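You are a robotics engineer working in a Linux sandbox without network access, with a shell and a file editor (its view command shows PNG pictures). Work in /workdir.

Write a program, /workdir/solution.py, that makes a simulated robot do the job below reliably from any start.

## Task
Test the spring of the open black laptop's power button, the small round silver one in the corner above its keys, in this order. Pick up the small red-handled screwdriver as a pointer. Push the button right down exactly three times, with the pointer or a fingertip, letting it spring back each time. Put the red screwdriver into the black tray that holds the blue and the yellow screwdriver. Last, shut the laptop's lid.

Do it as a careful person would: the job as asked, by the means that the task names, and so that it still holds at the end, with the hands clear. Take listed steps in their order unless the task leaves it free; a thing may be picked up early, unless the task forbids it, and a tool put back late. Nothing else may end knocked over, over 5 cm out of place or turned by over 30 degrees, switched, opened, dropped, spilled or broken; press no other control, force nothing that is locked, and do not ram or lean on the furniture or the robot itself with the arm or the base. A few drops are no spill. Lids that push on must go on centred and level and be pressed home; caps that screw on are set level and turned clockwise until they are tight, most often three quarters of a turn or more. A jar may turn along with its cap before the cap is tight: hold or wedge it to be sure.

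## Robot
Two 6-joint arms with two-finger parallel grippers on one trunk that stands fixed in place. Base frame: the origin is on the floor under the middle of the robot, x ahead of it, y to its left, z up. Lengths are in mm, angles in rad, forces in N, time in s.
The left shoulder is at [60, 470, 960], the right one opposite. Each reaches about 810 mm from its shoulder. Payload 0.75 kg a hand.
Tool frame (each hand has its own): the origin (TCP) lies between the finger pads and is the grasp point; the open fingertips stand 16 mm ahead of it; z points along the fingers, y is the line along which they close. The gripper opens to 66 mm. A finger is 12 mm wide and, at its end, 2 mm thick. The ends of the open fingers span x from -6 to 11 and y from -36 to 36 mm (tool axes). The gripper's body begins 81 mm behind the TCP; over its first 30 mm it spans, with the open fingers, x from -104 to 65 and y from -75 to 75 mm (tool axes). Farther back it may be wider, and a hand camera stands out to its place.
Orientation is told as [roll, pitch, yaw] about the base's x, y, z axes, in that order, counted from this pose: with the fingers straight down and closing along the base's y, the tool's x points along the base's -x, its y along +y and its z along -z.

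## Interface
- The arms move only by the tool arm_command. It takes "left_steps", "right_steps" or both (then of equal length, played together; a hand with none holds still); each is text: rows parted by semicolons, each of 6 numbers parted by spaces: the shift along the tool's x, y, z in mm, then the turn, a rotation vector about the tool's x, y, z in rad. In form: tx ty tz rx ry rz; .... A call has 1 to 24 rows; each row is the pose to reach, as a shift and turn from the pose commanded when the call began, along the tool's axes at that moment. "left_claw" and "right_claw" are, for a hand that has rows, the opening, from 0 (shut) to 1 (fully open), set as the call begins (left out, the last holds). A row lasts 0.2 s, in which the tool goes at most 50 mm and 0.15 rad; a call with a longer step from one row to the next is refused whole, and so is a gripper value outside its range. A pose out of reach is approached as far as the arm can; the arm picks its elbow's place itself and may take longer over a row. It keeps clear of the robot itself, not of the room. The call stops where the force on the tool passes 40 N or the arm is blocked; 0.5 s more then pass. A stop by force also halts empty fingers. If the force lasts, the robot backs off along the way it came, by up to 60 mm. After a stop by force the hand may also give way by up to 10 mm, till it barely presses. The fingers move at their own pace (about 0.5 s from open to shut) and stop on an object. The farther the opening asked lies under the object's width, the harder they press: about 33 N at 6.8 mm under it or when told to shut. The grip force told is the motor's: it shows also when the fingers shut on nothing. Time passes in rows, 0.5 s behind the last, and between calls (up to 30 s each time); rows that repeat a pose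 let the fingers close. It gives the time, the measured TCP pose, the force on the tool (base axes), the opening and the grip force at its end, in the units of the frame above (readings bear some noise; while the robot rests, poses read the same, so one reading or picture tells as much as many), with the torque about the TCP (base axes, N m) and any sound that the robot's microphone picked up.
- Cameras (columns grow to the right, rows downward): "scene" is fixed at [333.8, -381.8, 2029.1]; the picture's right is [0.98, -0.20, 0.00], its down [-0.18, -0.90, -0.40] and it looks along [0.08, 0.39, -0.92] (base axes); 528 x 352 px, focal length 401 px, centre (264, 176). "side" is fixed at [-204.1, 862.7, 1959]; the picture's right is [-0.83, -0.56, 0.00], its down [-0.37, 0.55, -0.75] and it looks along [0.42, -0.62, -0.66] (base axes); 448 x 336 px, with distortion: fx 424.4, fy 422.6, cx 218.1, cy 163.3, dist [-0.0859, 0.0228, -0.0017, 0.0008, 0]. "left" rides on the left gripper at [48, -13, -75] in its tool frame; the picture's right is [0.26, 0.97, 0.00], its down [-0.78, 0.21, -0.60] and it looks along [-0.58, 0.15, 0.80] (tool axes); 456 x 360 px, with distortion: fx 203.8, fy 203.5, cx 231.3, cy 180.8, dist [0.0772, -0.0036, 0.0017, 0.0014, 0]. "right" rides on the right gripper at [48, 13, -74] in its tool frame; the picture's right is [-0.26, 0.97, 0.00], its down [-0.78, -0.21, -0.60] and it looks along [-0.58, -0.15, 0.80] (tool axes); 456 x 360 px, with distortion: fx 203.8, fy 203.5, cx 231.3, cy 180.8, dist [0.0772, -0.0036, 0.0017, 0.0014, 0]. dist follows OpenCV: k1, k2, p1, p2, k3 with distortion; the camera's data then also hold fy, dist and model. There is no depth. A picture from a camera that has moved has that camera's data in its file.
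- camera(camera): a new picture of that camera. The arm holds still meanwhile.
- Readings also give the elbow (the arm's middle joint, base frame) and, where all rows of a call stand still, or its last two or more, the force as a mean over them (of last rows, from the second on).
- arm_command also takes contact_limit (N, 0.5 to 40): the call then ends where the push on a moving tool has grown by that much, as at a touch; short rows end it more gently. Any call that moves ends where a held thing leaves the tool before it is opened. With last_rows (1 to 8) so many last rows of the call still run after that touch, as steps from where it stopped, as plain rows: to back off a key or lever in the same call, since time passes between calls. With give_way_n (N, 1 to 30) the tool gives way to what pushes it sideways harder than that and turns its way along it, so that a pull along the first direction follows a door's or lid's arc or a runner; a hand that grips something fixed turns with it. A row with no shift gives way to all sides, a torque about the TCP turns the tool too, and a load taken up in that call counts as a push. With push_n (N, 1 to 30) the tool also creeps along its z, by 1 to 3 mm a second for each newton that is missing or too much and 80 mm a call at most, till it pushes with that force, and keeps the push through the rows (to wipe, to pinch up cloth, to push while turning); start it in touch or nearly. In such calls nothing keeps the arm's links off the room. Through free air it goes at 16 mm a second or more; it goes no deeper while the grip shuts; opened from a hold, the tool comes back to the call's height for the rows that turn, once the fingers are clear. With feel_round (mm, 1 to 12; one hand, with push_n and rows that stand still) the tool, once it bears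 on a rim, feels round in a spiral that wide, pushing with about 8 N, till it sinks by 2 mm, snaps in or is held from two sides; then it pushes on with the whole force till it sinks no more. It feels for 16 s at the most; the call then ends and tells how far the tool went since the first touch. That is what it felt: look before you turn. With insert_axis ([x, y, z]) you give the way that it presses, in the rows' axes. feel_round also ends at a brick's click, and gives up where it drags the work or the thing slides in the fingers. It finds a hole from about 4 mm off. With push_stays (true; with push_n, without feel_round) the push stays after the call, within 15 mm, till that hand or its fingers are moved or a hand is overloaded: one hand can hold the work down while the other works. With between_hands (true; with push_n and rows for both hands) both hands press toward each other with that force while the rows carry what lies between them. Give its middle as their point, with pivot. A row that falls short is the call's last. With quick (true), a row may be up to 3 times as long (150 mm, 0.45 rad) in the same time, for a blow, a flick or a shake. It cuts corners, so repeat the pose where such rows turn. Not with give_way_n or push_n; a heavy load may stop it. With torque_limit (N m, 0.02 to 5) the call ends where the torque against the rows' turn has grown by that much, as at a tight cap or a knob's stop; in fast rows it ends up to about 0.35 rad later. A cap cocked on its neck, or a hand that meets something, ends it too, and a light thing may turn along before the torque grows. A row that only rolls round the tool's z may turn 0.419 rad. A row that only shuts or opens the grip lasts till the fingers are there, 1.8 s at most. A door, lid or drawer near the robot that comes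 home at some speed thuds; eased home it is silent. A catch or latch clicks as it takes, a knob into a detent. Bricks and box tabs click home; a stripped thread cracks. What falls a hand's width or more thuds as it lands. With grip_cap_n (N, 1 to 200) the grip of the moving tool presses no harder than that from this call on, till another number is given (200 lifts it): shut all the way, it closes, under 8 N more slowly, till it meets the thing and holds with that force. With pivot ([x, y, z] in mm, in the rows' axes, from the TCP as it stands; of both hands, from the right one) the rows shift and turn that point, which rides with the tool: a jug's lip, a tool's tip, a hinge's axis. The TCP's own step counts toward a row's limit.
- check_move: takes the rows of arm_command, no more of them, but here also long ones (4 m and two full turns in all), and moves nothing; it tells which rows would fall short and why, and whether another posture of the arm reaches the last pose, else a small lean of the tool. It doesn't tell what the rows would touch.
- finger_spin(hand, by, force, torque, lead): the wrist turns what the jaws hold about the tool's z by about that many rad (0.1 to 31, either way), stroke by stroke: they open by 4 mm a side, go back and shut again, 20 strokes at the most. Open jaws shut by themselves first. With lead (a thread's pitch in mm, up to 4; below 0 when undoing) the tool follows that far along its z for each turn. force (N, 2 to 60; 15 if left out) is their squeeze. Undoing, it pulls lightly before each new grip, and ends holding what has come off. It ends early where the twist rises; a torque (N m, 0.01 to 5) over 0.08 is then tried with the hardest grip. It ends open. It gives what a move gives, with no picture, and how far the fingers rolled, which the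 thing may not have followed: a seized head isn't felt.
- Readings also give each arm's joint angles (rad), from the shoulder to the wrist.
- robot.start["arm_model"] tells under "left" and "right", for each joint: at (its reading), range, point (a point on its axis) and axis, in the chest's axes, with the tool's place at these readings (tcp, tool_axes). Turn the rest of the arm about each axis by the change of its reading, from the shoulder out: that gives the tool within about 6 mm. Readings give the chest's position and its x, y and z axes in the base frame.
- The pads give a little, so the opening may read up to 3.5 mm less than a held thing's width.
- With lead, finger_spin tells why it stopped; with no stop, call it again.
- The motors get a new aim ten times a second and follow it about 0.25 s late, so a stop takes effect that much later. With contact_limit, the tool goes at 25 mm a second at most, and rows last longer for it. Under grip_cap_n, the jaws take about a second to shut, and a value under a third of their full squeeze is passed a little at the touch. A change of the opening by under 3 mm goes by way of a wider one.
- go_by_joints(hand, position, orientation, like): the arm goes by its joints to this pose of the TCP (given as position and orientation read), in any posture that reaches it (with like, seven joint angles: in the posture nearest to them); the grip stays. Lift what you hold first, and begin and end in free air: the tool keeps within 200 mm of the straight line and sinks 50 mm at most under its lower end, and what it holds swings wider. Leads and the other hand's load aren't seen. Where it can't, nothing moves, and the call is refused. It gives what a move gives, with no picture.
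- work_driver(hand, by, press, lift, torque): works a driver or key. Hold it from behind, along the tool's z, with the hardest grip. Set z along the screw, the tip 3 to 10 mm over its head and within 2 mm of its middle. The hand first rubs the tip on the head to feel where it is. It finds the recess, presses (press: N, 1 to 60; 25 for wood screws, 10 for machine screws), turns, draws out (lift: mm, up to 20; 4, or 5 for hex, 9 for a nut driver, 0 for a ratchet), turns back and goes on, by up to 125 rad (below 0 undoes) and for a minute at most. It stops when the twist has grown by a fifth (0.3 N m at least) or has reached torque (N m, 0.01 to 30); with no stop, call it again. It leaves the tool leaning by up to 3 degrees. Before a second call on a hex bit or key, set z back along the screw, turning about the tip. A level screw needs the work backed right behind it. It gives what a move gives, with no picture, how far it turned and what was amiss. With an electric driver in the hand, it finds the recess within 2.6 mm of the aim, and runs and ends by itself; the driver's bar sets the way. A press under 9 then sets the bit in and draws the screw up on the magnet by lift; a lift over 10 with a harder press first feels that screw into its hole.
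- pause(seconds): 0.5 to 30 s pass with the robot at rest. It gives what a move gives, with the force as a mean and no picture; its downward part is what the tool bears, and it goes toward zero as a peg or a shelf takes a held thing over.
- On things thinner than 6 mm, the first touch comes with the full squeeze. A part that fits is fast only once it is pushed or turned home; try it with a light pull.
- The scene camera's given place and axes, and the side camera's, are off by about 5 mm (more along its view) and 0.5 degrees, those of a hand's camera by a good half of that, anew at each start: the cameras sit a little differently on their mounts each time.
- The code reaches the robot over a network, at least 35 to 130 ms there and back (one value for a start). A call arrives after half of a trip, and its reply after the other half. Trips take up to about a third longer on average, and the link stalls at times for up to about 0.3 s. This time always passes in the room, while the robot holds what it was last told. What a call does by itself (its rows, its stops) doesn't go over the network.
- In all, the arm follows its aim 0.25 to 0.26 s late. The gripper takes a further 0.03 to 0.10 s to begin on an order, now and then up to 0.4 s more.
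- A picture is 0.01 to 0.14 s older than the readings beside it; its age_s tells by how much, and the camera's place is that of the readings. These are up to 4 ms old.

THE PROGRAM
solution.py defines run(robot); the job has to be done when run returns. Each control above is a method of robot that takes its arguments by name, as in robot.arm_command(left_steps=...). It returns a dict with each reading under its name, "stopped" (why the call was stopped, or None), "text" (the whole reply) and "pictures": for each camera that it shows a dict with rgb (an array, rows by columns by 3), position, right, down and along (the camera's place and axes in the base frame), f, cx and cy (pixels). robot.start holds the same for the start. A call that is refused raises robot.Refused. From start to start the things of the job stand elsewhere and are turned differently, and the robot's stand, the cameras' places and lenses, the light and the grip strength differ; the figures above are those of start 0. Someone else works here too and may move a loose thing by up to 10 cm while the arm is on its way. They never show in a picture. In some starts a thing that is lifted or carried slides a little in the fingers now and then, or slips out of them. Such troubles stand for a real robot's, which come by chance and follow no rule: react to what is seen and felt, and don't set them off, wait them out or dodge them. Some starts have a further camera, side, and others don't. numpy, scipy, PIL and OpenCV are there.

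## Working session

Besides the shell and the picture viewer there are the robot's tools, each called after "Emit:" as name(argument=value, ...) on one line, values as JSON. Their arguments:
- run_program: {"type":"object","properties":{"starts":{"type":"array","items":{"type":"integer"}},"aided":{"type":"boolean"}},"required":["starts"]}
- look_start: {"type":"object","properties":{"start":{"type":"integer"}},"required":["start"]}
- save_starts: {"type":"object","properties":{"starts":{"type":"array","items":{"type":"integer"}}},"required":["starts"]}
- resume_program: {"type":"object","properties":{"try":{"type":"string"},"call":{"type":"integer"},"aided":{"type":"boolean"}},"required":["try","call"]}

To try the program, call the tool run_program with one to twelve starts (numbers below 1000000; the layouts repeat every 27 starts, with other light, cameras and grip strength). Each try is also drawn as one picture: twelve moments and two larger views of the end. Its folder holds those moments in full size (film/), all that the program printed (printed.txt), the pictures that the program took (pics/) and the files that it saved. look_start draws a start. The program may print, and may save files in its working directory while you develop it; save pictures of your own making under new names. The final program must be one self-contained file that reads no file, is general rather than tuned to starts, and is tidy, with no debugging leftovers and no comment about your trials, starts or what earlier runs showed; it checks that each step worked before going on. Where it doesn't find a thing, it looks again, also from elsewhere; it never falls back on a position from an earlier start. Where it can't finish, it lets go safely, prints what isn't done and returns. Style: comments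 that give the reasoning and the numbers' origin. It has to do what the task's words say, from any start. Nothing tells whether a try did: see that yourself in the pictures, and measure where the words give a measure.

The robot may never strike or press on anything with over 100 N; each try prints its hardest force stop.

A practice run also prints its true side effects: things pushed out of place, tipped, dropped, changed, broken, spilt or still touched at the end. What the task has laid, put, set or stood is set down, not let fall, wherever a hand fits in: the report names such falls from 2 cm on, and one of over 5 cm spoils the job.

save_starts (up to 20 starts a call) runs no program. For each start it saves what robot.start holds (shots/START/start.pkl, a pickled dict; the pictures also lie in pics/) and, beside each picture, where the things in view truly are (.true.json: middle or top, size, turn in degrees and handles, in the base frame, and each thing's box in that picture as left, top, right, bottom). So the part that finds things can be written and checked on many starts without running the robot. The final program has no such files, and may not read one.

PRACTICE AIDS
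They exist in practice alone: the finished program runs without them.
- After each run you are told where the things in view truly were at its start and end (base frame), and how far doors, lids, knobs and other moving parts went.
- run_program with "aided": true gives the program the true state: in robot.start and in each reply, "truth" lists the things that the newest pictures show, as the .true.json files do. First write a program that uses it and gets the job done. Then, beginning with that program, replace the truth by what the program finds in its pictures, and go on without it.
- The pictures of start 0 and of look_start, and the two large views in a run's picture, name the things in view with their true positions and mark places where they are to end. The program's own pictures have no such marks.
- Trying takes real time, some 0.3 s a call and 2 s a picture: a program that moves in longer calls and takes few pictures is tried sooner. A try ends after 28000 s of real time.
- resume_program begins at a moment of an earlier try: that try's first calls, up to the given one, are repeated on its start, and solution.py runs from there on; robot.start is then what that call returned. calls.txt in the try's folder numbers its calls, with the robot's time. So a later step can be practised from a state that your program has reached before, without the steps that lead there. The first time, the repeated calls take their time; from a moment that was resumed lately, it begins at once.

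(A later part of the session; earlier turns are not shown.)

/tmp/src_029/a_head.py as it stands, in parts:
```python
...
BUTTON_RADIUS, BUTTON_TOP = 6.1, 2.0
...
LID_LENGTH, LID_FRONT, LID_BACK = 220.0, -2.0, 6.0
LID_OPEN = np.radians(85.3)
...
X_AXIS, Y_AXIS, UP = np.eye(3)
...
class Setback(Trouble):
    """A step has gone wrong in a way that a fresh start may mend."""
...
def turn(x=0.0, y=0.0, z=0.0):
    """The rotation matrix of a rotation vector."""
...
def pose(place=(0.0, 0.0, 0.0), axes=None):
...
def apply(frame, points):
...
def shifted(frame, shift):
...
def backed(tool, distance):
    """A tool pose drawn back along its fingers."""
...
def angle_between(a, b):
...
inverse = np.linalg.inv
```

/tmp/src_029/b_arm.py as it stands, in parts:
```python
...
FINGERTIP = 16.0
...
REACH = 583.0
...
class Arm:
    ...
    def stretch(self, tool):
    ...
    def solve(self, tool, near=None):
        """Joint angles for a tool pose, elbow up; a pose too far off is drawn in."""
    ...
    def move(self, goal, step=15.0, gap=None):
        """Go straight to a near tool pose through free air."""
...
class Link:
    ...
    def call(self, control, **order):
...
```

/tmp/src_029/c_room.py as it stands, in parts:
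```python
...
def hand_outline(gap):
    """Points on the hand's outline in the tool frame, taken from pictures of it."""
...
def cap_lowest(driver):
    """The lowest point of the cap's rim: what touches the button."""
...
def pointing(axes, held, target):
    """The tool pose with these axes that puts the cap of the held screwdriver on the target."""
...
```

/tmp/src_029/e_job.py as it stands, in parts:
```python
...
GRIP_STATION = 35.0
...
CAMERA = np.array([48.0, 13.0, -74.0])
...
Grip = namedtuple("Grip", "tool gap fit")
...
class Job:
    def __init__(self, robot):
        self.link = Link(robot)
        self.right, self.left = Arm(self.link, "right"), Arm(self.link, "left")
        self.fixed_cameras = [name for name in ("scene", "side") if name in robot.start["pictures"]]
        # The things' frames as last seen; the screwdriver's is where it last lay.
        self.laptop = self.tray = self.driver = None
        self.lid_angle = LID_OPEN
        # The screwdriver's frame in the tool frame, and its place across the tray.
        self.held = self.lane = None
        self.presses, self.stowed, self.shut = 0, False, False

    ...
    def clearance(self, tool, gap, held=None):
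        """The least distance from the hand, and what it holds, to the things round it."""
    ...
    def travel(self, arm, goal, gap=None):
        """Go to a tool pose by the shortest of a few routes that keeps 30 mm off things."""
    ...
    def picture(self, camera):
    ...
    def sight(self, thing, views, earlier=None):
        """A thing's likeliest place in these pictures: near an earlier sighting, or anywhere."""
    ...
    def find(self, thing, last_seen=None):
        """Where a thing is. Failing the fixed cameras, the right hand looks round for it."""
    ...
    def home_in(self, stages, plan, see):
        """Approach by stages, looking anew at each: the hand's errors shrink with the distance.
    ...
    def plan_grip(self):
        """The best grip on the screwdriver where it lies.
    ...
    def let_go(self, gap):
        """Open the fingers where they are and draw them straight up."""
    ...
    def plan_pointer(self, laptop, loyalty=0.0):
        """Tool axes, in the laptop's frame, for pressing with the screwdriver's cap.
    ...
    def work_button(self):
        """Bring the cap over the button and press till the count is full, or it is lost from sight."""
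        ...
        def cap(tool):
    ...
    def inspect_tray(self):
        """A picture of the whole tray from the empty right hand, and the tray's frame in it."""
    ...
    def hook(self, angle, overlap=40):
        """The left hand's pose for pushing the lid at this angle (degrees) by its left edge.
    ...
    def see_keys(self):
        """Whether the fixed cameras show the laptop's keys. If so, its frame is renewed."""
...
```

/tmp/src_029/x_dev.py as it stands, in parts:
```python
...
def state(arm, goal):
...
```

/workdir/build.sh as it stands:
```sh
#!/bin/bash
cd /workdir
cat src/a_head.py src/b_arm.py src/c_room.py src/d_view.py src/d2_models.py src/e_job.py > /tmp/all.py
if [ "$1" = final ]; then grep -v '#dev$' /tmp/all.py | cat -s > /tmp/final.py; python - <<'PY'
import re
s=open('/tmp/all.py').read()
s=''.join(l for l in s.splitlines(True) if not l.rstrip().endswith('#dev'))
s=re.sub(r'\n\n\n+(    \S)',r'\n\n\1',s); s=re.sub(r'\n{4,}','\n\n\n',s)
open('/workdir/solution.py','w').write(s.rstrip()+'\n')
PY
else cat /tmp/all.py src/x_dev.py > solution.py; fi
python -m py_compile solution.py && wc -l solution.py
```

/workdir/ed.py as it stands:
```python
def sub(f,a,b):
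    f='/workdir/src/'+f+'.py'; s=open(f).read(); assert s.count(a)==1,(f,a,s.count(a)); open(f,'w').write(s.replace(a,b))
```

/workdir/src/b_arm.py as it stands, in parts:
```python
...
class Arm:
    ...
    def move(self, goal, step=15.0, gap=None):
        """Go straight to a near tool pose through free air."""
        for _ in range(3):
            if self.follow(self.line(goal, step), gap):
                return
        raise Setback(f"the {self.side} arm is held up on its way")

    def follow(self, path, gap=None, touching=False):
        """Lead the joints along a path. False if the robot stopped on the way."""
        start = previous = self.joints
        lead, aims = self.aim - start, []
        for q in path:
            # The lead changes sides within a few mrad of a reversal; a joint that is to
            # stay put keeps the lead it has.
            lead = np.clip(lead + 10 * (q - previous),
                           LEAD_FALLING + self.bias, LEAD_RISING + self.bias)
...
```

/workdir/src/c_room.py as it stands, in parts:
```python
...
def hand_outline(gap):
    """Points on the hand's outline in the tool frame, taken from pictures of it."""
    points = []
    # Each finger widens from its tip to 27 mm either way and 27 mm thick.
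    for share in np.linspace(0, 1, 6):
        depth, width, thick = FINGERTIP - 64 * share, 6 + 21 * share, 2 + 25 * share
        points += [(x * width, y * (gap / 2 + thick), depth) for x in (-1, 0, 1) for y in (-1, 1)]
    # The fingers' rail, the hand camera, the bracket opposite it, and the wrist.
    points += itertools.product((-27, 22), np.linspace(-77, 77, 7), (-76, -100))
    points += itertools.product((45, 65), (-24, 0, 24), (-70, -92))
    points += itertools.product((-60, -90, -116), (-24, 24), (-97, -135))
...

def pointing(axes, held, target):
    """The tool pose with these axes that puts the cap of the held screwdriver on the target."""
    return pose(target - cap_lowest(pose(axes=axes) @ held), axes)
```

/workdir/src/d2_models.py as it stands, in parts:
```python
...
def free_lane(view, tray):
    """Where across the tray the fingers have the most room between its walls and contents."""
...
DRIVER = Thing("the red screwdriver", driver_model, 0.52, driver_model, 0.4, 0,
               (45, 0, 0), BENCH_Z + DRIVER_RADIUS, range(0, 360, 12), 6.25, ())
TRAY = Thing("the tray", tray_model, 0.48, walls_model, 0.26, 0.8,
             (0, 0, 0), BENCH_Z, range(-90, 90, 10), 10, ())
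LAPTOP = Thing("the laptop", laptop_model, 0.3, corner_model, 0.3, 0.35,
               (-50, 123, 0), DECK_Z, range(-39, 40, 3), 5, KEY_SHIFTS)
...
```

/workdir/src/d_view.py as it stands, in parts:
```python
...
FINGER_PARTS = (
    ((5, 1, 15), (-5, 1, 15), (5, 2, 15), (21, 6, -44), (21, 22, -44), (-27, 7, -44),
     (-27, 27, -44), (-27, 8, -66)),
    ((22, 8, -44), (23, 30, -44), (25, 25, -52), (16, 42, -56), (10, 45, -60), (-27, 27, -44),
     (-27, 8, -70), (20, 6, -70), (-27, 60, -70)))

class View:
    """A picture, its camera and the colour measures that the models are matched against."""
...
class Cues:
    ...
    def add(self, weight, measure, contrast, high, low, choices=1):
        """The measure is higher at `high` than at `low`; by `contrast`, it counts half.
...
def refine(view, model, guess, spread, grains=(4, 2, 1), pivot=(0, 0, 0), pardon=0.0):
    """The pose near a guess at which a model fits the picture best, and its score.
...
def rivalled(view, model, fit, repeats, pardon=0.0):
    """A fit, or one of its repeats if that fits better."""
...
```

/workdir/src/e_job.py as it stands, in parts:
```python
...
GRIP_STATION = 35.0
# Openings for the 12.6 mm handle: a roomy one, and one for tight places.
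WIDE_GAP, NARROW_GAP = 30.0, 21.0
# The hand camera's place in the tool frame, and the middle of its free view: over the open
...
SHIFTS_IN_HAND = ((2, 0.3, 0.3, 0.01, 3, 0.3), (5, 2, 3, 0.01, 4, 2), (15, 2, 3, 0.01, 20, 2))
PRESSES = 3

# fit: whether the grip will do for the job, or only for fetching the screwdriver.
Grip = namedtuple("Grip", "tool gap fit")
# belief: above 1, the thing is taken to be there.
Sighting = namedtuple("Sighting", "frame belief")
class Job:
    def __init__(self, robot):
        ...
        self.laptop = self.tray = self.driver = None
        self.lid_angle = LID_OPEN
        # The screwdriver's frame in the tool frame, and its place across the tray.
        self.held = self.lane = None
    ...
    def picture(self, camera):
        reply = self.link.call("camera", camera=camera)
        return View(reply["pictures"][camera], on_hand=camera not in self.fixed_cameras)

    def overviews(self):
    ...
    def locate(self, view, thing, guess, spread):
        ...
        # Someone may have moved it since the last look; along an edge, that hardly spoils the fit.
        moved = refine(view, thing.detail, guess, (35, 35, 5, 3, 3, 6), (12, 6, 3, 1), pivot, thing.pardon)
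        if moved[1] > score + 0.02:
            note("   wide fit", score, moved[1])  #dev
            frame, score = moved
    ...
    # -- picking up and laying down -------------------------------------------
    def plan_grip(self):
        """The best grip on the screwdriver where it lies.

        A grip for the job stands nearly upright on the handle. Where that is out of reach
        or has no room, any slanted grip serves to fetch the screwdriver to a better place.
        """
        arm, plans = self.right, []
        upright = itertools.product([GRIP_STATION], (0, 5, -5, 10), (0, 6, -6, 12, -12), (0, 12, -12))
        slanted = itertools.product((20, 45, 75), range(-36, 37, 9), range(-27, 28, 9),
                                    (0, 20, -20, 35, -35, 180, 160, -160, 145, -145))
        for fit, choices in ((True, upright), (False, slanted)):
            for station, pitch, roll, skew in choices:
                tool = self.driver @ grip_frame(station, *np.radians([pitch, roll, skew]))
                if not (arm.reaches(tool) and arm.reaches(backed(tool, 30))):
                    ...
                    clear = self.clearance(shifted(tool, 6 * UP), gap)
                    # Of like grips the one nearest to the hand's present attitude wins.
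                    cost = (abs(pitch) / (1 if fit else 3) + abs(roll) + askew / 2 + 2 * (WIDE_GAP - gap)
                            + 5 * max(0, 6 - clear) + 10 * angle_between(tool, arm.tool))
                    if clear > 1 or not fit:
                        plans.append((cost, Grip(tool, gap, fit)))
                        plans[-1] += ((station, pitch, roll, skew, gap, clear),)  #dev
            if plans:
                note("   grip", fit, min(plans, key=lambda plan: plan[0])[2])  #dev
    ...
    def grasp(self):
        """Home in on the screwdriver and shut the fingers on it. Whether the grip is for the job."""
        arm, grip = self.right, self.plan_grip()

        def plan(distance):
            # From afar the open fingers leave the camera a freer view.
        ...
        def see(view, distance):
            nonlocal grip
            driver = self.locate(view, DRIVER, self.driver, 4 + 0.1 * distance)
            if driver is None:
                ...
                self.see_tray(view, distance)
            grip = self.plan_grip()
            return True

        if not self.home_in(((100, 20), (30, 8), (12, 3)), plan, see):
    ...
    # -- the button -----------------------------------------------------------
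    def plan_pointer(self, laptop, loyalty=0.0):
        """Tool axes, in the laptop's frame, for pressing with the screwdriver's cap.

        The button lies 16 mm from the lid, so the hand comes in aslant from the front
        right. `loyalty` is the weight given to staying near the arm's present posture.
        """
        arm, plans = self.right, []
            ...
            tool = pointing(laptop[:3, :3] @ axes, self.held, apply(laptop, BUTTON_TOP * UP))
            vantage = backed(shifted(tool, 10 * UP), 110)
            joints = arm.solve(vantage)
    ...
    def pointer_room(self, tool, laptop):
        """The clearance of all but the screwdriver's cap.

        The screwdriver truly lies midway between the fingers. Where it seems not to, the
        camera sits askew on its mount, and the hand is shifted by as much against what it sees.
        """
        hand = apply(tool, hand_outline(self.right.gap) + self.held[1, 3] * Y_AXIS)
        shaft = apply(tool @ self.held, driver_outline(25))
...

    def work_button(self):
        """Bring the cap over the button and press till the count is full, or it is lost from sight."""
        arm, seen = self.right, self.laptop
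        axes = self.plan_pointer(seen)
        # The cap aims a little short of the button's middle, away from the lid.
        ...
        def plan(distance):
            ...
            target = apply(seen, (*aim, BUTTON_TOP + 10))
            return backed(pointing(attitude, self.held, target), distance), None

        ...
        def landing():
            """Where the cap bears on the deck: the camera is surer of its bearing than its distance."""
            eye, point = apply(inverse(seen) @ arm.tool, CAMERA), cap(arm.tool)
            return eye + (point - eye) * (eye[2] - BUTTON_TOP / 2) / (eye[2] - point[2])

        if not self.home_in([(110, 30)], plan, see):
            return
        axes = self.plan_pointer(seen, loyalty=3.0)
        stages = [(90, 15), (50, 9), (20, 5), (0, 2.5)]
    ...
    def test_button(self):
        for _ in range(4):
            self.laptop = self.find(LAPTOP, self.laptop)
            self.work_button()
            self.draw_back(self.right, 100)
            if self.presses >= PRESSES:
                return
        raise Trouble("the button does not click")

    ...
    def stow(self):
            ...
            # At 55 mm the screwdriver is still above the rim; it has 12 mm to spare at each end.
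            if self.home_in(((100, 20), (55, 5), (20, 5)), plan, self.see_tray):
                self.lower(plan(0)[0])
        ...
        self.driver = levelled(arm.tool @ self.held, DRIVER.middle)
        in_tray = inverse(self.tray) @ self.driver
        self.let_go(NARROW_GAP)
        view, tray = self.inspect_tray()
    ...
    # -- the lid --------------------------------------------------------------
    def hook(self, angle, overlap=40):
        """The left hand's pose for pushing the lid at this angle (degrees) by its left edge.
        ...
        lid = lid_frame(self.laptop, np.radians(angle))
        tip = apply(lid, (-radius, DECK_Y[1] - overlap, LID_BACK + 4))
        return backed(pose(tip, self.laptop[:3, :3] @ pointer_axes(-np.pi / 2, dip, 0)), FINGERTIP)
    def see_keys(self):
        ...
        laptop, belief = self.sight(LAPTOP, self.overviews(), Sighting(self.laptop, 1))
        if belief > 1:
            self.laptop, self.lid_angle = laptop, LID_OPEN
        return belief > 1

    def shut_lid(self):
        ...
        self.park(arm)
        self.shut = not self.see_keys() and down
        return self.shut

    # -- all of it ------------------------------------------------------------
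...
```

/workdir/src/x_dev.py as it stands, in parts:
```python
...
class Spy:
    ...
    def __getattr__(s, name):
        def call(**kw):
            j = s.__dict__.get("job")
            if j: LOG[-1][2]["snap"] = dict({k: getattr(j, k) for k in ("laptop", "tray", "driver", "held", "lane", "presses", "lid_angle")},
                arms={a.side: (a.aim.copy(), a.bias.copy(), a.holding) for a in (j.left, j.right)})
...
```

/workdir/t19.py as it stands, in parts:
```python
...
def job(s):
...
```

View /workdir/v/z.png

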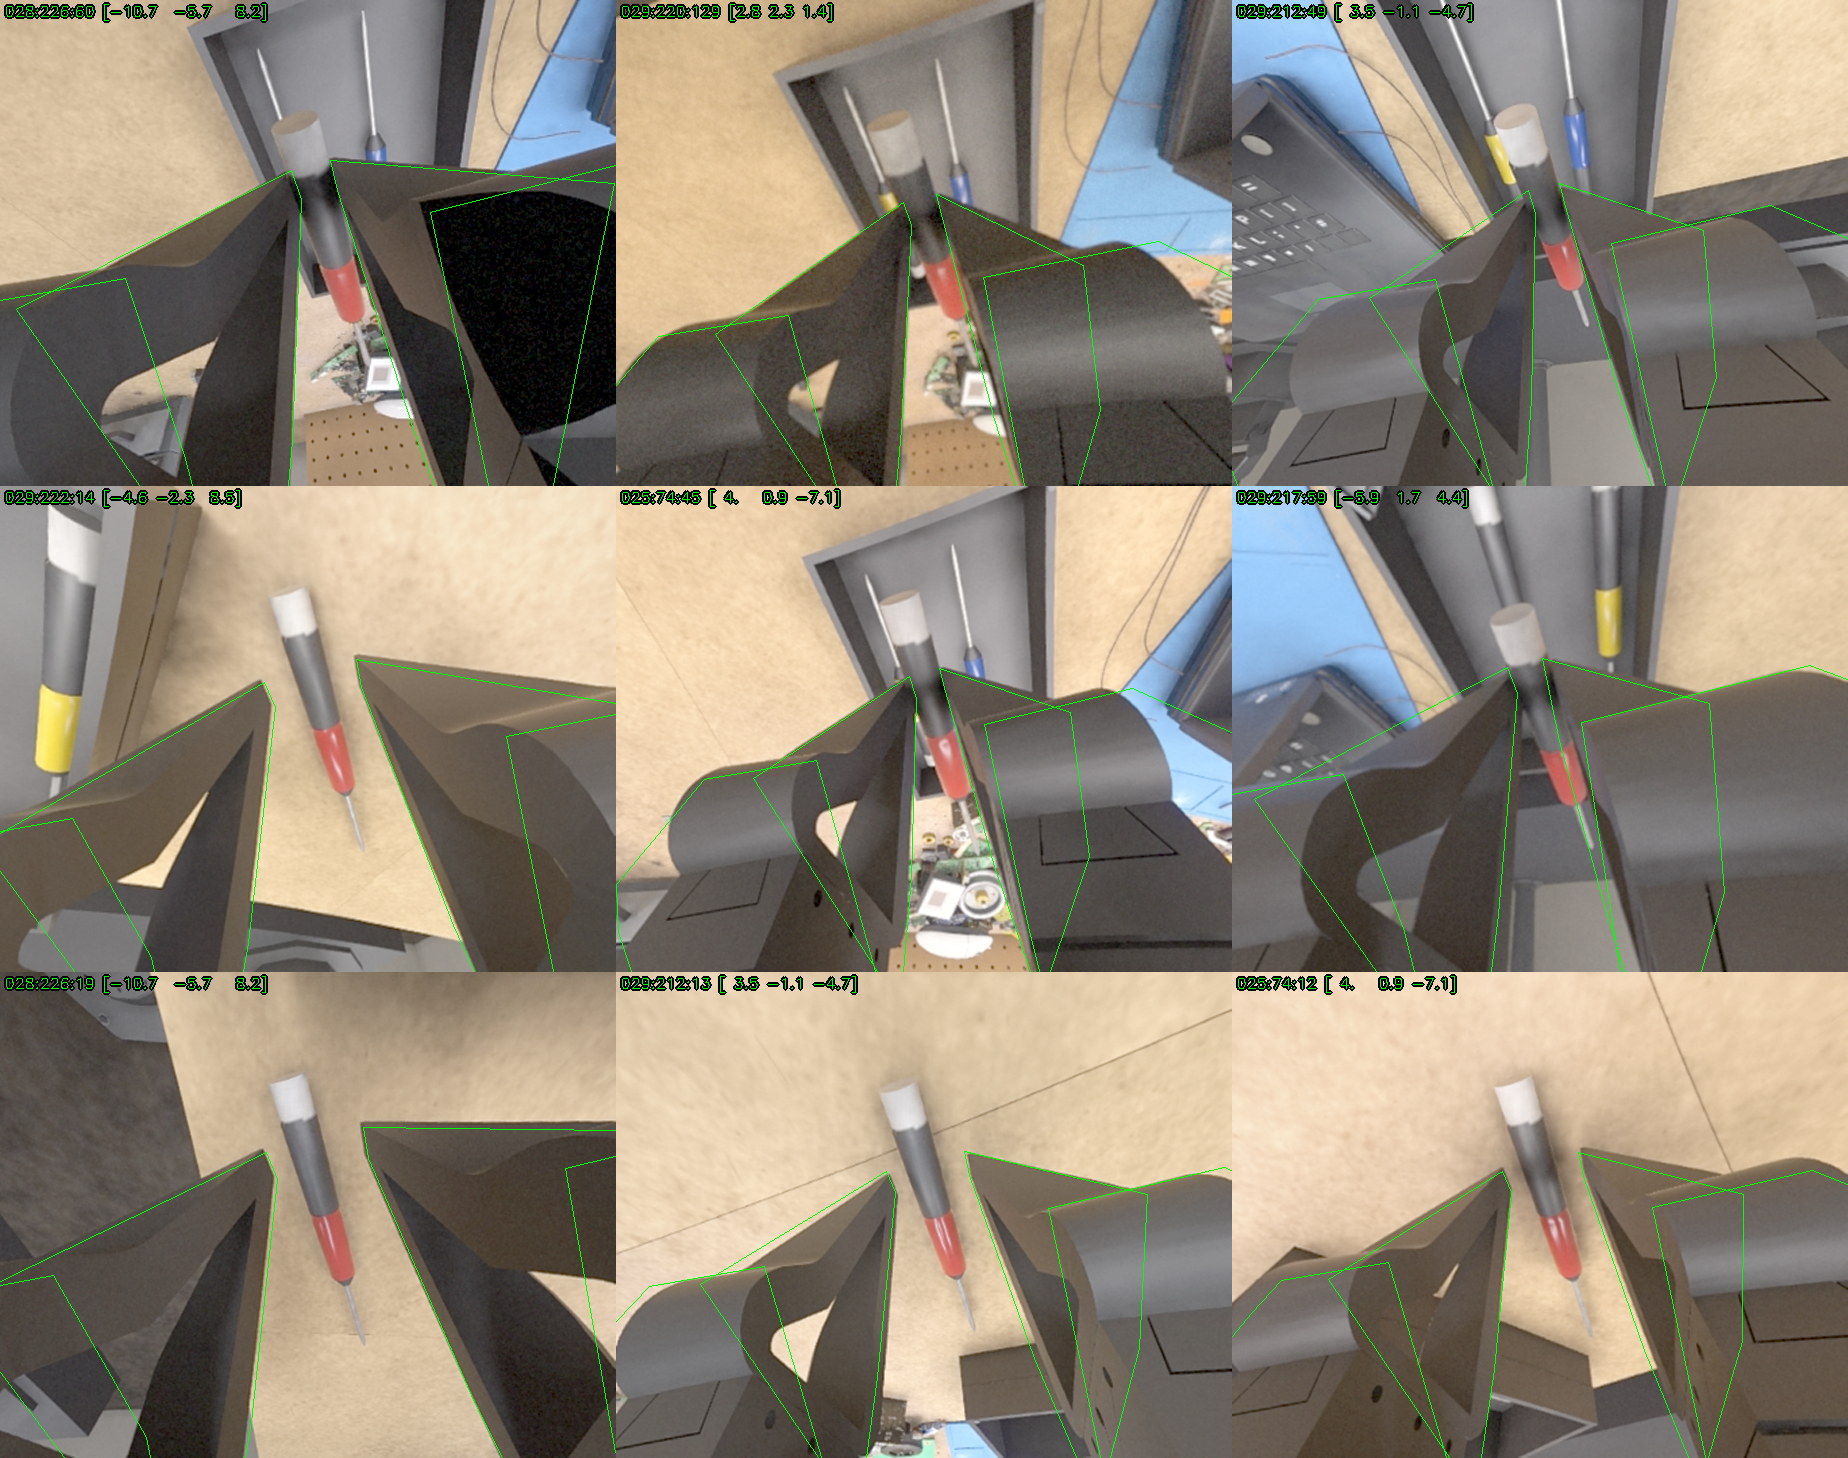

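```bash
cd /workdir && export OMP_NUM_THREADS=1 OPENBLAS_NUM_THREADS=1 && python - <<'E'
from ed import sub
sub('d_view','''    ((5, 1, 15), (-5, 1, 15), (5, 2, 15), (21, 6, -44), (21, 22, -44), (-27, 7, -44),
     (-27, 27, -44), (-27, 8, -66)),
    ((22, 8, -44), (23, 30, -44), (25, 25, -52), (16, 42, -56), (10, 45, -60), (-27, 27, -44),
     (-27, 8, -70), (20, 6, -70), (-27, 60, -70)))''','''    ((9, 0, 16), (-1, 0, 16), (22, 6, -44), (23, 22, -44), (-20, 5, -44), (-20, 27, -44),
     (-27, 8, -66)),
    ((24, 9, -44), (25, 30, -44), (26, 27, -52), (17, 43, -56), (10, 45, -60), (-20, 27, -44),
     (-27, 9, -70), (20, 8, -70), (-27, 60, -70)))''')
sub('c_room','''    # Each finger widens from its tip to 27 mm either way and 27 mm thick.
    for share in np.linspace(0, 1, 6):
        depth, width, thick = FINGERTIP - 64 * share, 6 + 21 * share, 2 + 25 * share
        points += [(x * width, y * (gap / 2 + thick), depth) for x in (-1, 0, 1) for y in (-1, 1)]''','''    # Each finger widens from its tip to 27 mm either way and 27 mm thick.
    for share in np.linspace(0, 1, 6):
        across = np.linspace(-3 - 24 * share, 9 + 18 * share, 3)
        points += [(x, y * (gap / 2 + 2 + 25 * share), FINGERTIP - 64 * share) for x in across for y in (-1, 1)]''')
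sub('c_room','''def pointing(axes, held, target):
    """The tool pose with these axes that puts the cap of the held screwdriver on the target."""
    return pose(target - cap_lowest(pose(axes=axes) @ held), axes)
''','''def pointing(axes, held, target):
    """The tool pose with these axes that puts the cap of the held screwdriver on the target."""
    return pose(target - cap_lowest(pose(axes=axes) @ held), axes)


def standing_off(tool, distance):
    """A pose on the way in to a pointing pose.

    The target shows only 7 degrees from the picture's edge, so for a first look, from
    beyond 100 mm, the hand is turned toward it.
    """
    return backed(tool, distance) @ pose(axes=turn(0.06, 0.14) if distance > 100 else None)
''')
# camera mount
sub('e_job','''        self.lid_angle = LID_OPEN
        # The screwdriver's frame''','''        self.lid_angle, self.overlap = LID_OPEN, OVERLAP
        # How far the hand camera sits from its given place, along the tool's axes.
        self.mount_error = np.zeros(3)
        # The screwdriver's frame''')
sub('e_job','''PRESSES = 3
''','''PRESSES = 3
# How far the left fingers reach past the lid's edge: at 10 mm they may slip off it, and at
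# 70 mm their rail meets it.
OVERLAP = 40.0
''')
sub('e_job','''        reply = self.link.call("camera", camera=camera)
        return View(reply["pictures"][camera], on_hand=camera not in self.fixed_cameras)
''','''        picture = self.link.call("camera", camera=camera)["pictures"][camera]
        if camera in self.fixed_cameras:
            return View(picture)
        return View(picture, on_hand=True, correction=self.right.tool[:3, :3] @ self.mount_error)

    def check_mount(self):
        """Measure the hand camera's place by the open fingers. False if they don't show clearly."""
        tool = self.right.tool
        seen, score = refine(self.picture("right"), fingers_model, tool, (5, 4, 6, 0.01, 0.01, 0.01), (8, 4, 2, 1))
        note("mount", score, apply(inverse(seen), tool[:3, 3]))  #dev
        if score > 0.45:
            self.mount_error += apply(inverse(seen), tool[:3, 3])
        return score > 0.45
''')
sub('e_job','''        self.laptop = self.find(LAPTOP, self.laptop)
        self.tray = self.find(TRAY, self.tray)
        self.driver = self.find(DRIVER, self.driver)
        self.lane = free_lane(*self.inspect_tray())
        return True
''','''        measured = self.check_mount()
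        self.laptop = self.find(LAPTOP, self.laptop)
        self.tray = self.find(TRAY, self.tray)
        self.driver = self.find(DRIVER, self.driver)
        self.lane = free_lane(*self.inspect_tray())
        if not measured:
            self.check_mount()
        return True
''')
sub('e_job','''        moved = refine(view, thing.detail, guess, (35, 35, 5, 3, 3, 6), (12, 6, 3, 1), pivot, thing.pardon)
''','''        moved = refine(view, thing.detail, guess, (35, 35, 5, 3, 3, 6), (12, 6, 3, 1), pivot, thing.pardon)
        moved = rivalled(view, thing.detail, moved, thing.repeats, thing.pardon)
''')
# pointer
sub('e_job','''    def plan_pointer(self, laptop, loyalty=0.0):
        """Tool axes, in the laptop's frame, for pressing with the screwdriver's cap.

        The button lies 16 mm from the lid, so the hand comes in aslant from the front
        right. `loyalty` is the weight given to staying near the arm's present posture.
        """''','''    def plan_pointer(self, laptop, distance, loyalty=0.0):
        """Tool axes, in the laptop's frame, for pressing with the screwdriver's cap.

        The button lies 16 mm from the lid, so the hand comes in aslant from the front right,
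        from `distance` away. `loyalty` is the weight given to staying near the present posture.
        """''')
sub('e_job','''            vantage = backed(shifted(tool, 10 * UP), 110)''','''            vantage = standing_off(shifted(tool, 10 * UP), distance)''')
sub('e_job','''        """The clearance of all but the screwdriver's cap.

        The screwdriver truly lies midway between the fingers. Where it seems not to, the
        camera sits askew on its mount, and the hand is shifted by as much against what it sees.
        """
        hand = apply(tool, hand_outline(self.right.gap) + self.held[1, 3] * Y_AXIS)''','''        """The clearance of all but the screwdriver's cap."""
        hand = apply(tool, hand_outline(self.right.gap))''')
sub('e_job','''    def work_button(self):
        """Bring the cap over the button and press till the count is full, or it is lost from sight."""
        arm, seen = self.right, self.laptop
        axes = self.plan_pointer(seen)''','''    def work_button(self, first_look):
        """Bring the cap over the button and press till the count is full, or it is lost from sight."""
        arm, seen = self.right, self.laptop
        axes = self.plan_pointer(seen, first_look)''')
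sub('e_job','''            return backed(pointing(attitude, self.held, target), distance), None''','''            return standing_off(pointing(attitude, self.held, target), distance), None''')
sub('e_job','''eye, point = apply(inverse(seen) @ arm.tool, CAMERA), cap(arm.tool)''','''eye, point = apply(inverse(seen) @ arm.tool, CAMERA + self.mount_error), cap(arm.tool)''')
sub('e_job','''        if not self.home_in([(110, 30)], plan, see):
            return
        axes = self.plan_pointer(seen, loyalty=3.0)''','''        if not self.home_in([(first_look, 30)], plan, see):
            return
        axes = self.plan_pointer(seen, 90, loyalty=3.0)''')
sub('e_job','''        for _ in range(4):
            self.laptop = self.find(LAPTOP, self.laptop)
            self.work_button()''','''        for first_look in (140, 170, 120, 150):
            self.laptop = self.find(LAPTOP, self.laptop)
            self.work_button(first_look)''')
# grips
sub('e_job','''    def plan_grip(self):
        """The best grip on the screwdriver where it lies.

        A grip for the job stands nearly upright on the handle. Where that is out of reach
        or has no room, any slanted grip serves to fetch the screwdriver to a better place.
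        """
        arm, plans = self.right, []
        upright = itertools.product([GRIP_STATION], (0, 5, -5, 10), (0, 6, -6, 12, -12), (0, 12, -12))
        slanted = itertools.product((20, 45, 75), range(-36, 37, 9), range(-27, 28, 9),
                                    (0, 20, -20, 35, -35, 180, 160, -160, 145, -145))
        for fit, choices in ((True, upright), (False, slanted)):
            for station, pitch, roll, skew in choices:
''','''    def plan_grip(self, present=None):
        """The best grip on the screwdriver where it lies.

        A grip for the job stands nearly upright on the handle. Where that is out of reach
        or has no room, any slanted grip serves to fetch the screwdriver to a better place.
        The screwdriver seems to shift a little with each posture; so that the hand does not
        waver at the edge of its reach, the `present` grip is favoured.
        """
        arm, plans = self.right, []
        upright = itertools.product([GRIP_STATION], (0, 5, -5, 10), (0, 6, -6, 12, -12), (0, 12, -12))
        slanted = itertools.product((20, 45, 75), range(-36, 37, 9), range(-27, 28, 9),
                                    (0, 20, -20, 35, -35, 180, 160, -160, 145, -145))
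        for fit, choices in ((True, upright if present is None or present.fit else ()), (False, slanted)):
            for choice in choices:
                station, pitch, roll, skew = choice
''')
sub('e_job','''                    # Of like grips the one nearest to the hand's present attitude wins.
                    cost = (abs(pitch) / (1 if fit else 3) + abs(roll) + askew / 2 + 2 * (WIDE_GAP - gap)
                            + 5 * max(0, 6 - clear) + 10 * angle_between(tool, arm.tool))
                    if clear > 1 or not fit:
                        plans.append((cost, Grip(tool, gap, fit)))''','''                    cost = (abs(pitch) / (1 if fit else 3) + abs(roll) + askew / 2 + 2 * (WIDE_GAP - gap)
                            + 5 * max(0, 6 - clear) + max(0, arm.stretch(tool) - REACH + 10)
                            + 10 * angle_between(tool, arm.tool)
                            - 10 * (present is not None and choice == present.choice))
                    if clear > 1 or not fit:
                        plans.append((cost, Grip(tool, gap, fit, choice)))''')
sub('e_job','''Grip = namedtuple("Grip", "tool gap fit")''','''Grip = namedtuple("Grip", "tool gap fit choice")''')
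sub('e_job','''        arm, grip = self.right, self.plan_grip()

        def plan(distance):''','''        arm, grip, settled = self.right, self.plan_grip(), False

        def plan(distance):''')
sub('e_job','''            nonlocal grip
''','''            nonlocal grip, settled
''')
sub('e_job','''            grip = self.plan_grip()
            return True
''','''            grip, settled = self.plan_grip(grip if settled else None), True
            return True
''')
# tray
sub('e_job','''((100, 20), (55, 5), (20, 5))''','''((100, 20), (55, 5), (20, 4))''')
sub('e_job','''        in_tray = inverse(self.tray) @ self.driver
        self.let_go(NARROW_GAP)''','''        in_tray = inverse(self.tray) @ self.driver
        self.let_go(RELEASE_GAP)''')
sub('e_job','''# Openings for the 12.6 mm handle: a roomy one, and one for tight places.
WIDE_GAP, NARROW_GAP = 30.0, 21.0''','''# Openings for the 12.6 mm handle: a roomy one, one for tight places, and one that lets it go
# between the other screwdrivers.
WIDE_GAP, NARROW_GAP, RELEASE_GAP = 30.0, 21.0, 18.0''')
# lid
sub('e_job','''    def hook(self, angle, overlap=40):''','''    def hook(self, angle):''')
sub('e_job','''DECK_Y[1] - overlap, LID_BACK''','''DECK_Y[1] - self.overlap, LID_BACK''')
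sub('e_job','''        if belief > 1:
            self.laptop, self.lid_angle = laptop, LID_OPEN
        return belief > 1
''','''        if belief <= 1:
            return False
        # These cameras tell its heading better than the hand did, but its place only to 25 mm.
        if np.linalg.norm((laptop - self.laptop)[:2, 3]) < 28:
            laptop[:2, 3] = self.laptop[:2, 3]
        self.laptop, self.lid_angle = laptop, LID_OPEN
        return True
''')
sub('e_job','''        for _ in range(3):
            beside = self.hook(104, -50)
            self.travel(arm, beside, gap=0)
            # The fixed cameras differ by up to 25 mm; beyond that, the laptop has been moved.
            if not self.see_keys() or np.linalg.norm((self.hook(104, -50) - beside)[:3, 3]) < 25:
                break
        arm.move(self.hook(104))
        note("behind", state(arm, self.hook(104)))  #dev
''','''        for _ in range(3):
            behind = self.hook(104)
            self.travel(arm, shifted(behind, 90 * self.laptop[:3, 1]), gap=0)
            # Someone may have moved the laptop meanwhile.
            if not self.see_keys() or np.linalg.norm((self.hook(104) - behind)[:3, 3]) < 25:
                break
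        arm.move(self.hook(104))
        note("behind", state(arm, self.hook(104)))  #dev
        # In free air the hand ends within 3 mm sideways.
        if np.linalg.norm((arm.tool - self.hook(104))[:2, 3]) > 7:
            self.overlap = OVERLAP - 20
            raise Setback("the left hand meets the lid too soon")
''')
sub('e_job','''        self.shut = not self.see_keys() and down
        return self.shut
''','''        if self.see_keys():
            # The fingers have passed the lid by.
            self.overlap = min(self.overlap + 20, OVERLAP + 20)
            return False
        self.shut = down
        return down
''')
sub('x_dev','"lid_angle")','"lid_angle", "overlap", "mount_error")')
E
./build.sh && cat > t39.py <<'E'
from t19 import *
import t19
def note(*a):
    global last; last=a
t19.note=note
seen=set()
for s in list(range(27))+list(range(200,240)):
    j=job(s)
    if j.tray is None: continue
    key=tuple(np.round(np.r_[j.laptop[:2,3]]/8))
    if key in seen: continue
    seen.add(key); j.link.reading['right_finger_gap']=12; line=''
    j.held=pose((35,0,9.3),np.diag([-1.,1,-1]))
    for dist in (90,120,140,170):
        try:
            axes=j.plan_pointer(j.laptop,dist)
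            tool=pointing(j.laptop[:3,:3]@axes,j.held,apply(j.laptop,BUTTON_TOP*UP)); v=standing_off(shifted(tool,10*UP),dist)
            line+=' | %s c%d q5 %.2f'%(np.round(last[1]).astype(int),j.clearance(v,12,j.held),j.right.solve(v)[4])
        except Trouble: line+=' | NONE'
    print(s,j.laptop[:2,3].astype(int),line,flush=True)
E
time python t39.py
```

```text
1589 solution.py
0 [529  76]  | [ 64  25 -40  11] c35 q5 0.41 | [ 52  34 -50  12] c73 q5 0.37 | [ 52  34 -50  12] c86 q5 0.37 | [ 70  25 -50  11] c71 q5 0.43
1 [479 -73]  | [ 58  34 -50  10] c51 q5 0.40 | [ 61  34 -50   9] c68 q5 0.33 | [ 58  34 -50  10] c78 q5 0.30 | [ 58  34 -50  10] c97 q5 0.36
2 [479 -23]  | [ 61  28 -35  10] c50 q5 0.42 | [ 64  25 -35  10] c51 q5 0.34 | [ 64  25 -35  10] c57 q5 0.36 | [ 61  28 -35  10] c82 q5 0.33
4 [529 -23]  | [ 55  25 -35  10] c33 q5 0.37 | [ 58  34 -50  10] c68 q5 0.30 | [ 58  34 -50  10] c78 q5 0.32 | [ 58  34 -50  10] c97 q5 0.37
6 [479  26]  | [ 61  31 -30   8] c45 q5 0.34 | [ 61  31 -30   8] c60 q5 0.29 | [ 61  31 -30   8] c71 q5 0.31 | [ 61  31 -30   8] c89 q5 0.34
7 [429 -73]  | [ 61  31 -30   8] c45 q5 0.43 | [ 61  31 -30   8] c60 q5 0.30 | [ 61  31 -30   8] c71 q5 0.34 | [ 61  31 -30   8] c89 q5 0.42
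8 [529 -73]  | [ 61  25 -35  11] c33 q5 0.60 | [ 61  25 -35  11] c60 q5 0.43 | [ 61  25 -35  11] c62 q5 0.46 | [ 61  25 -35  11] c70 q5 0.51
12 [429 -23]  | [ 61  28 -35  10] c50 q5 0.35 | [ 70  31 -50   9] c67 q5 0.36 | [ 67  31 -50  10] c83 q5 0.31 | [ 67  31 -50  10] c100 q5 0.37
19 [ 429 -123]  | [ 61  31 -30   8] c45 q5 0.54 | [ 61  31 -30   8] c60 q5 0.42 | [ 61  31 -30   8] c71 q5 0.47 | [ 61  31 -30   8] c89 q5 0.56
real	0m23.746s
user	0m23.593s
sys	0m0.120s
```

```bash
cd /workdir && ./build.sh && sed -i 's/("scene", "side")/("scene",)/' solution.py
```

```text
1589 solution.py
```

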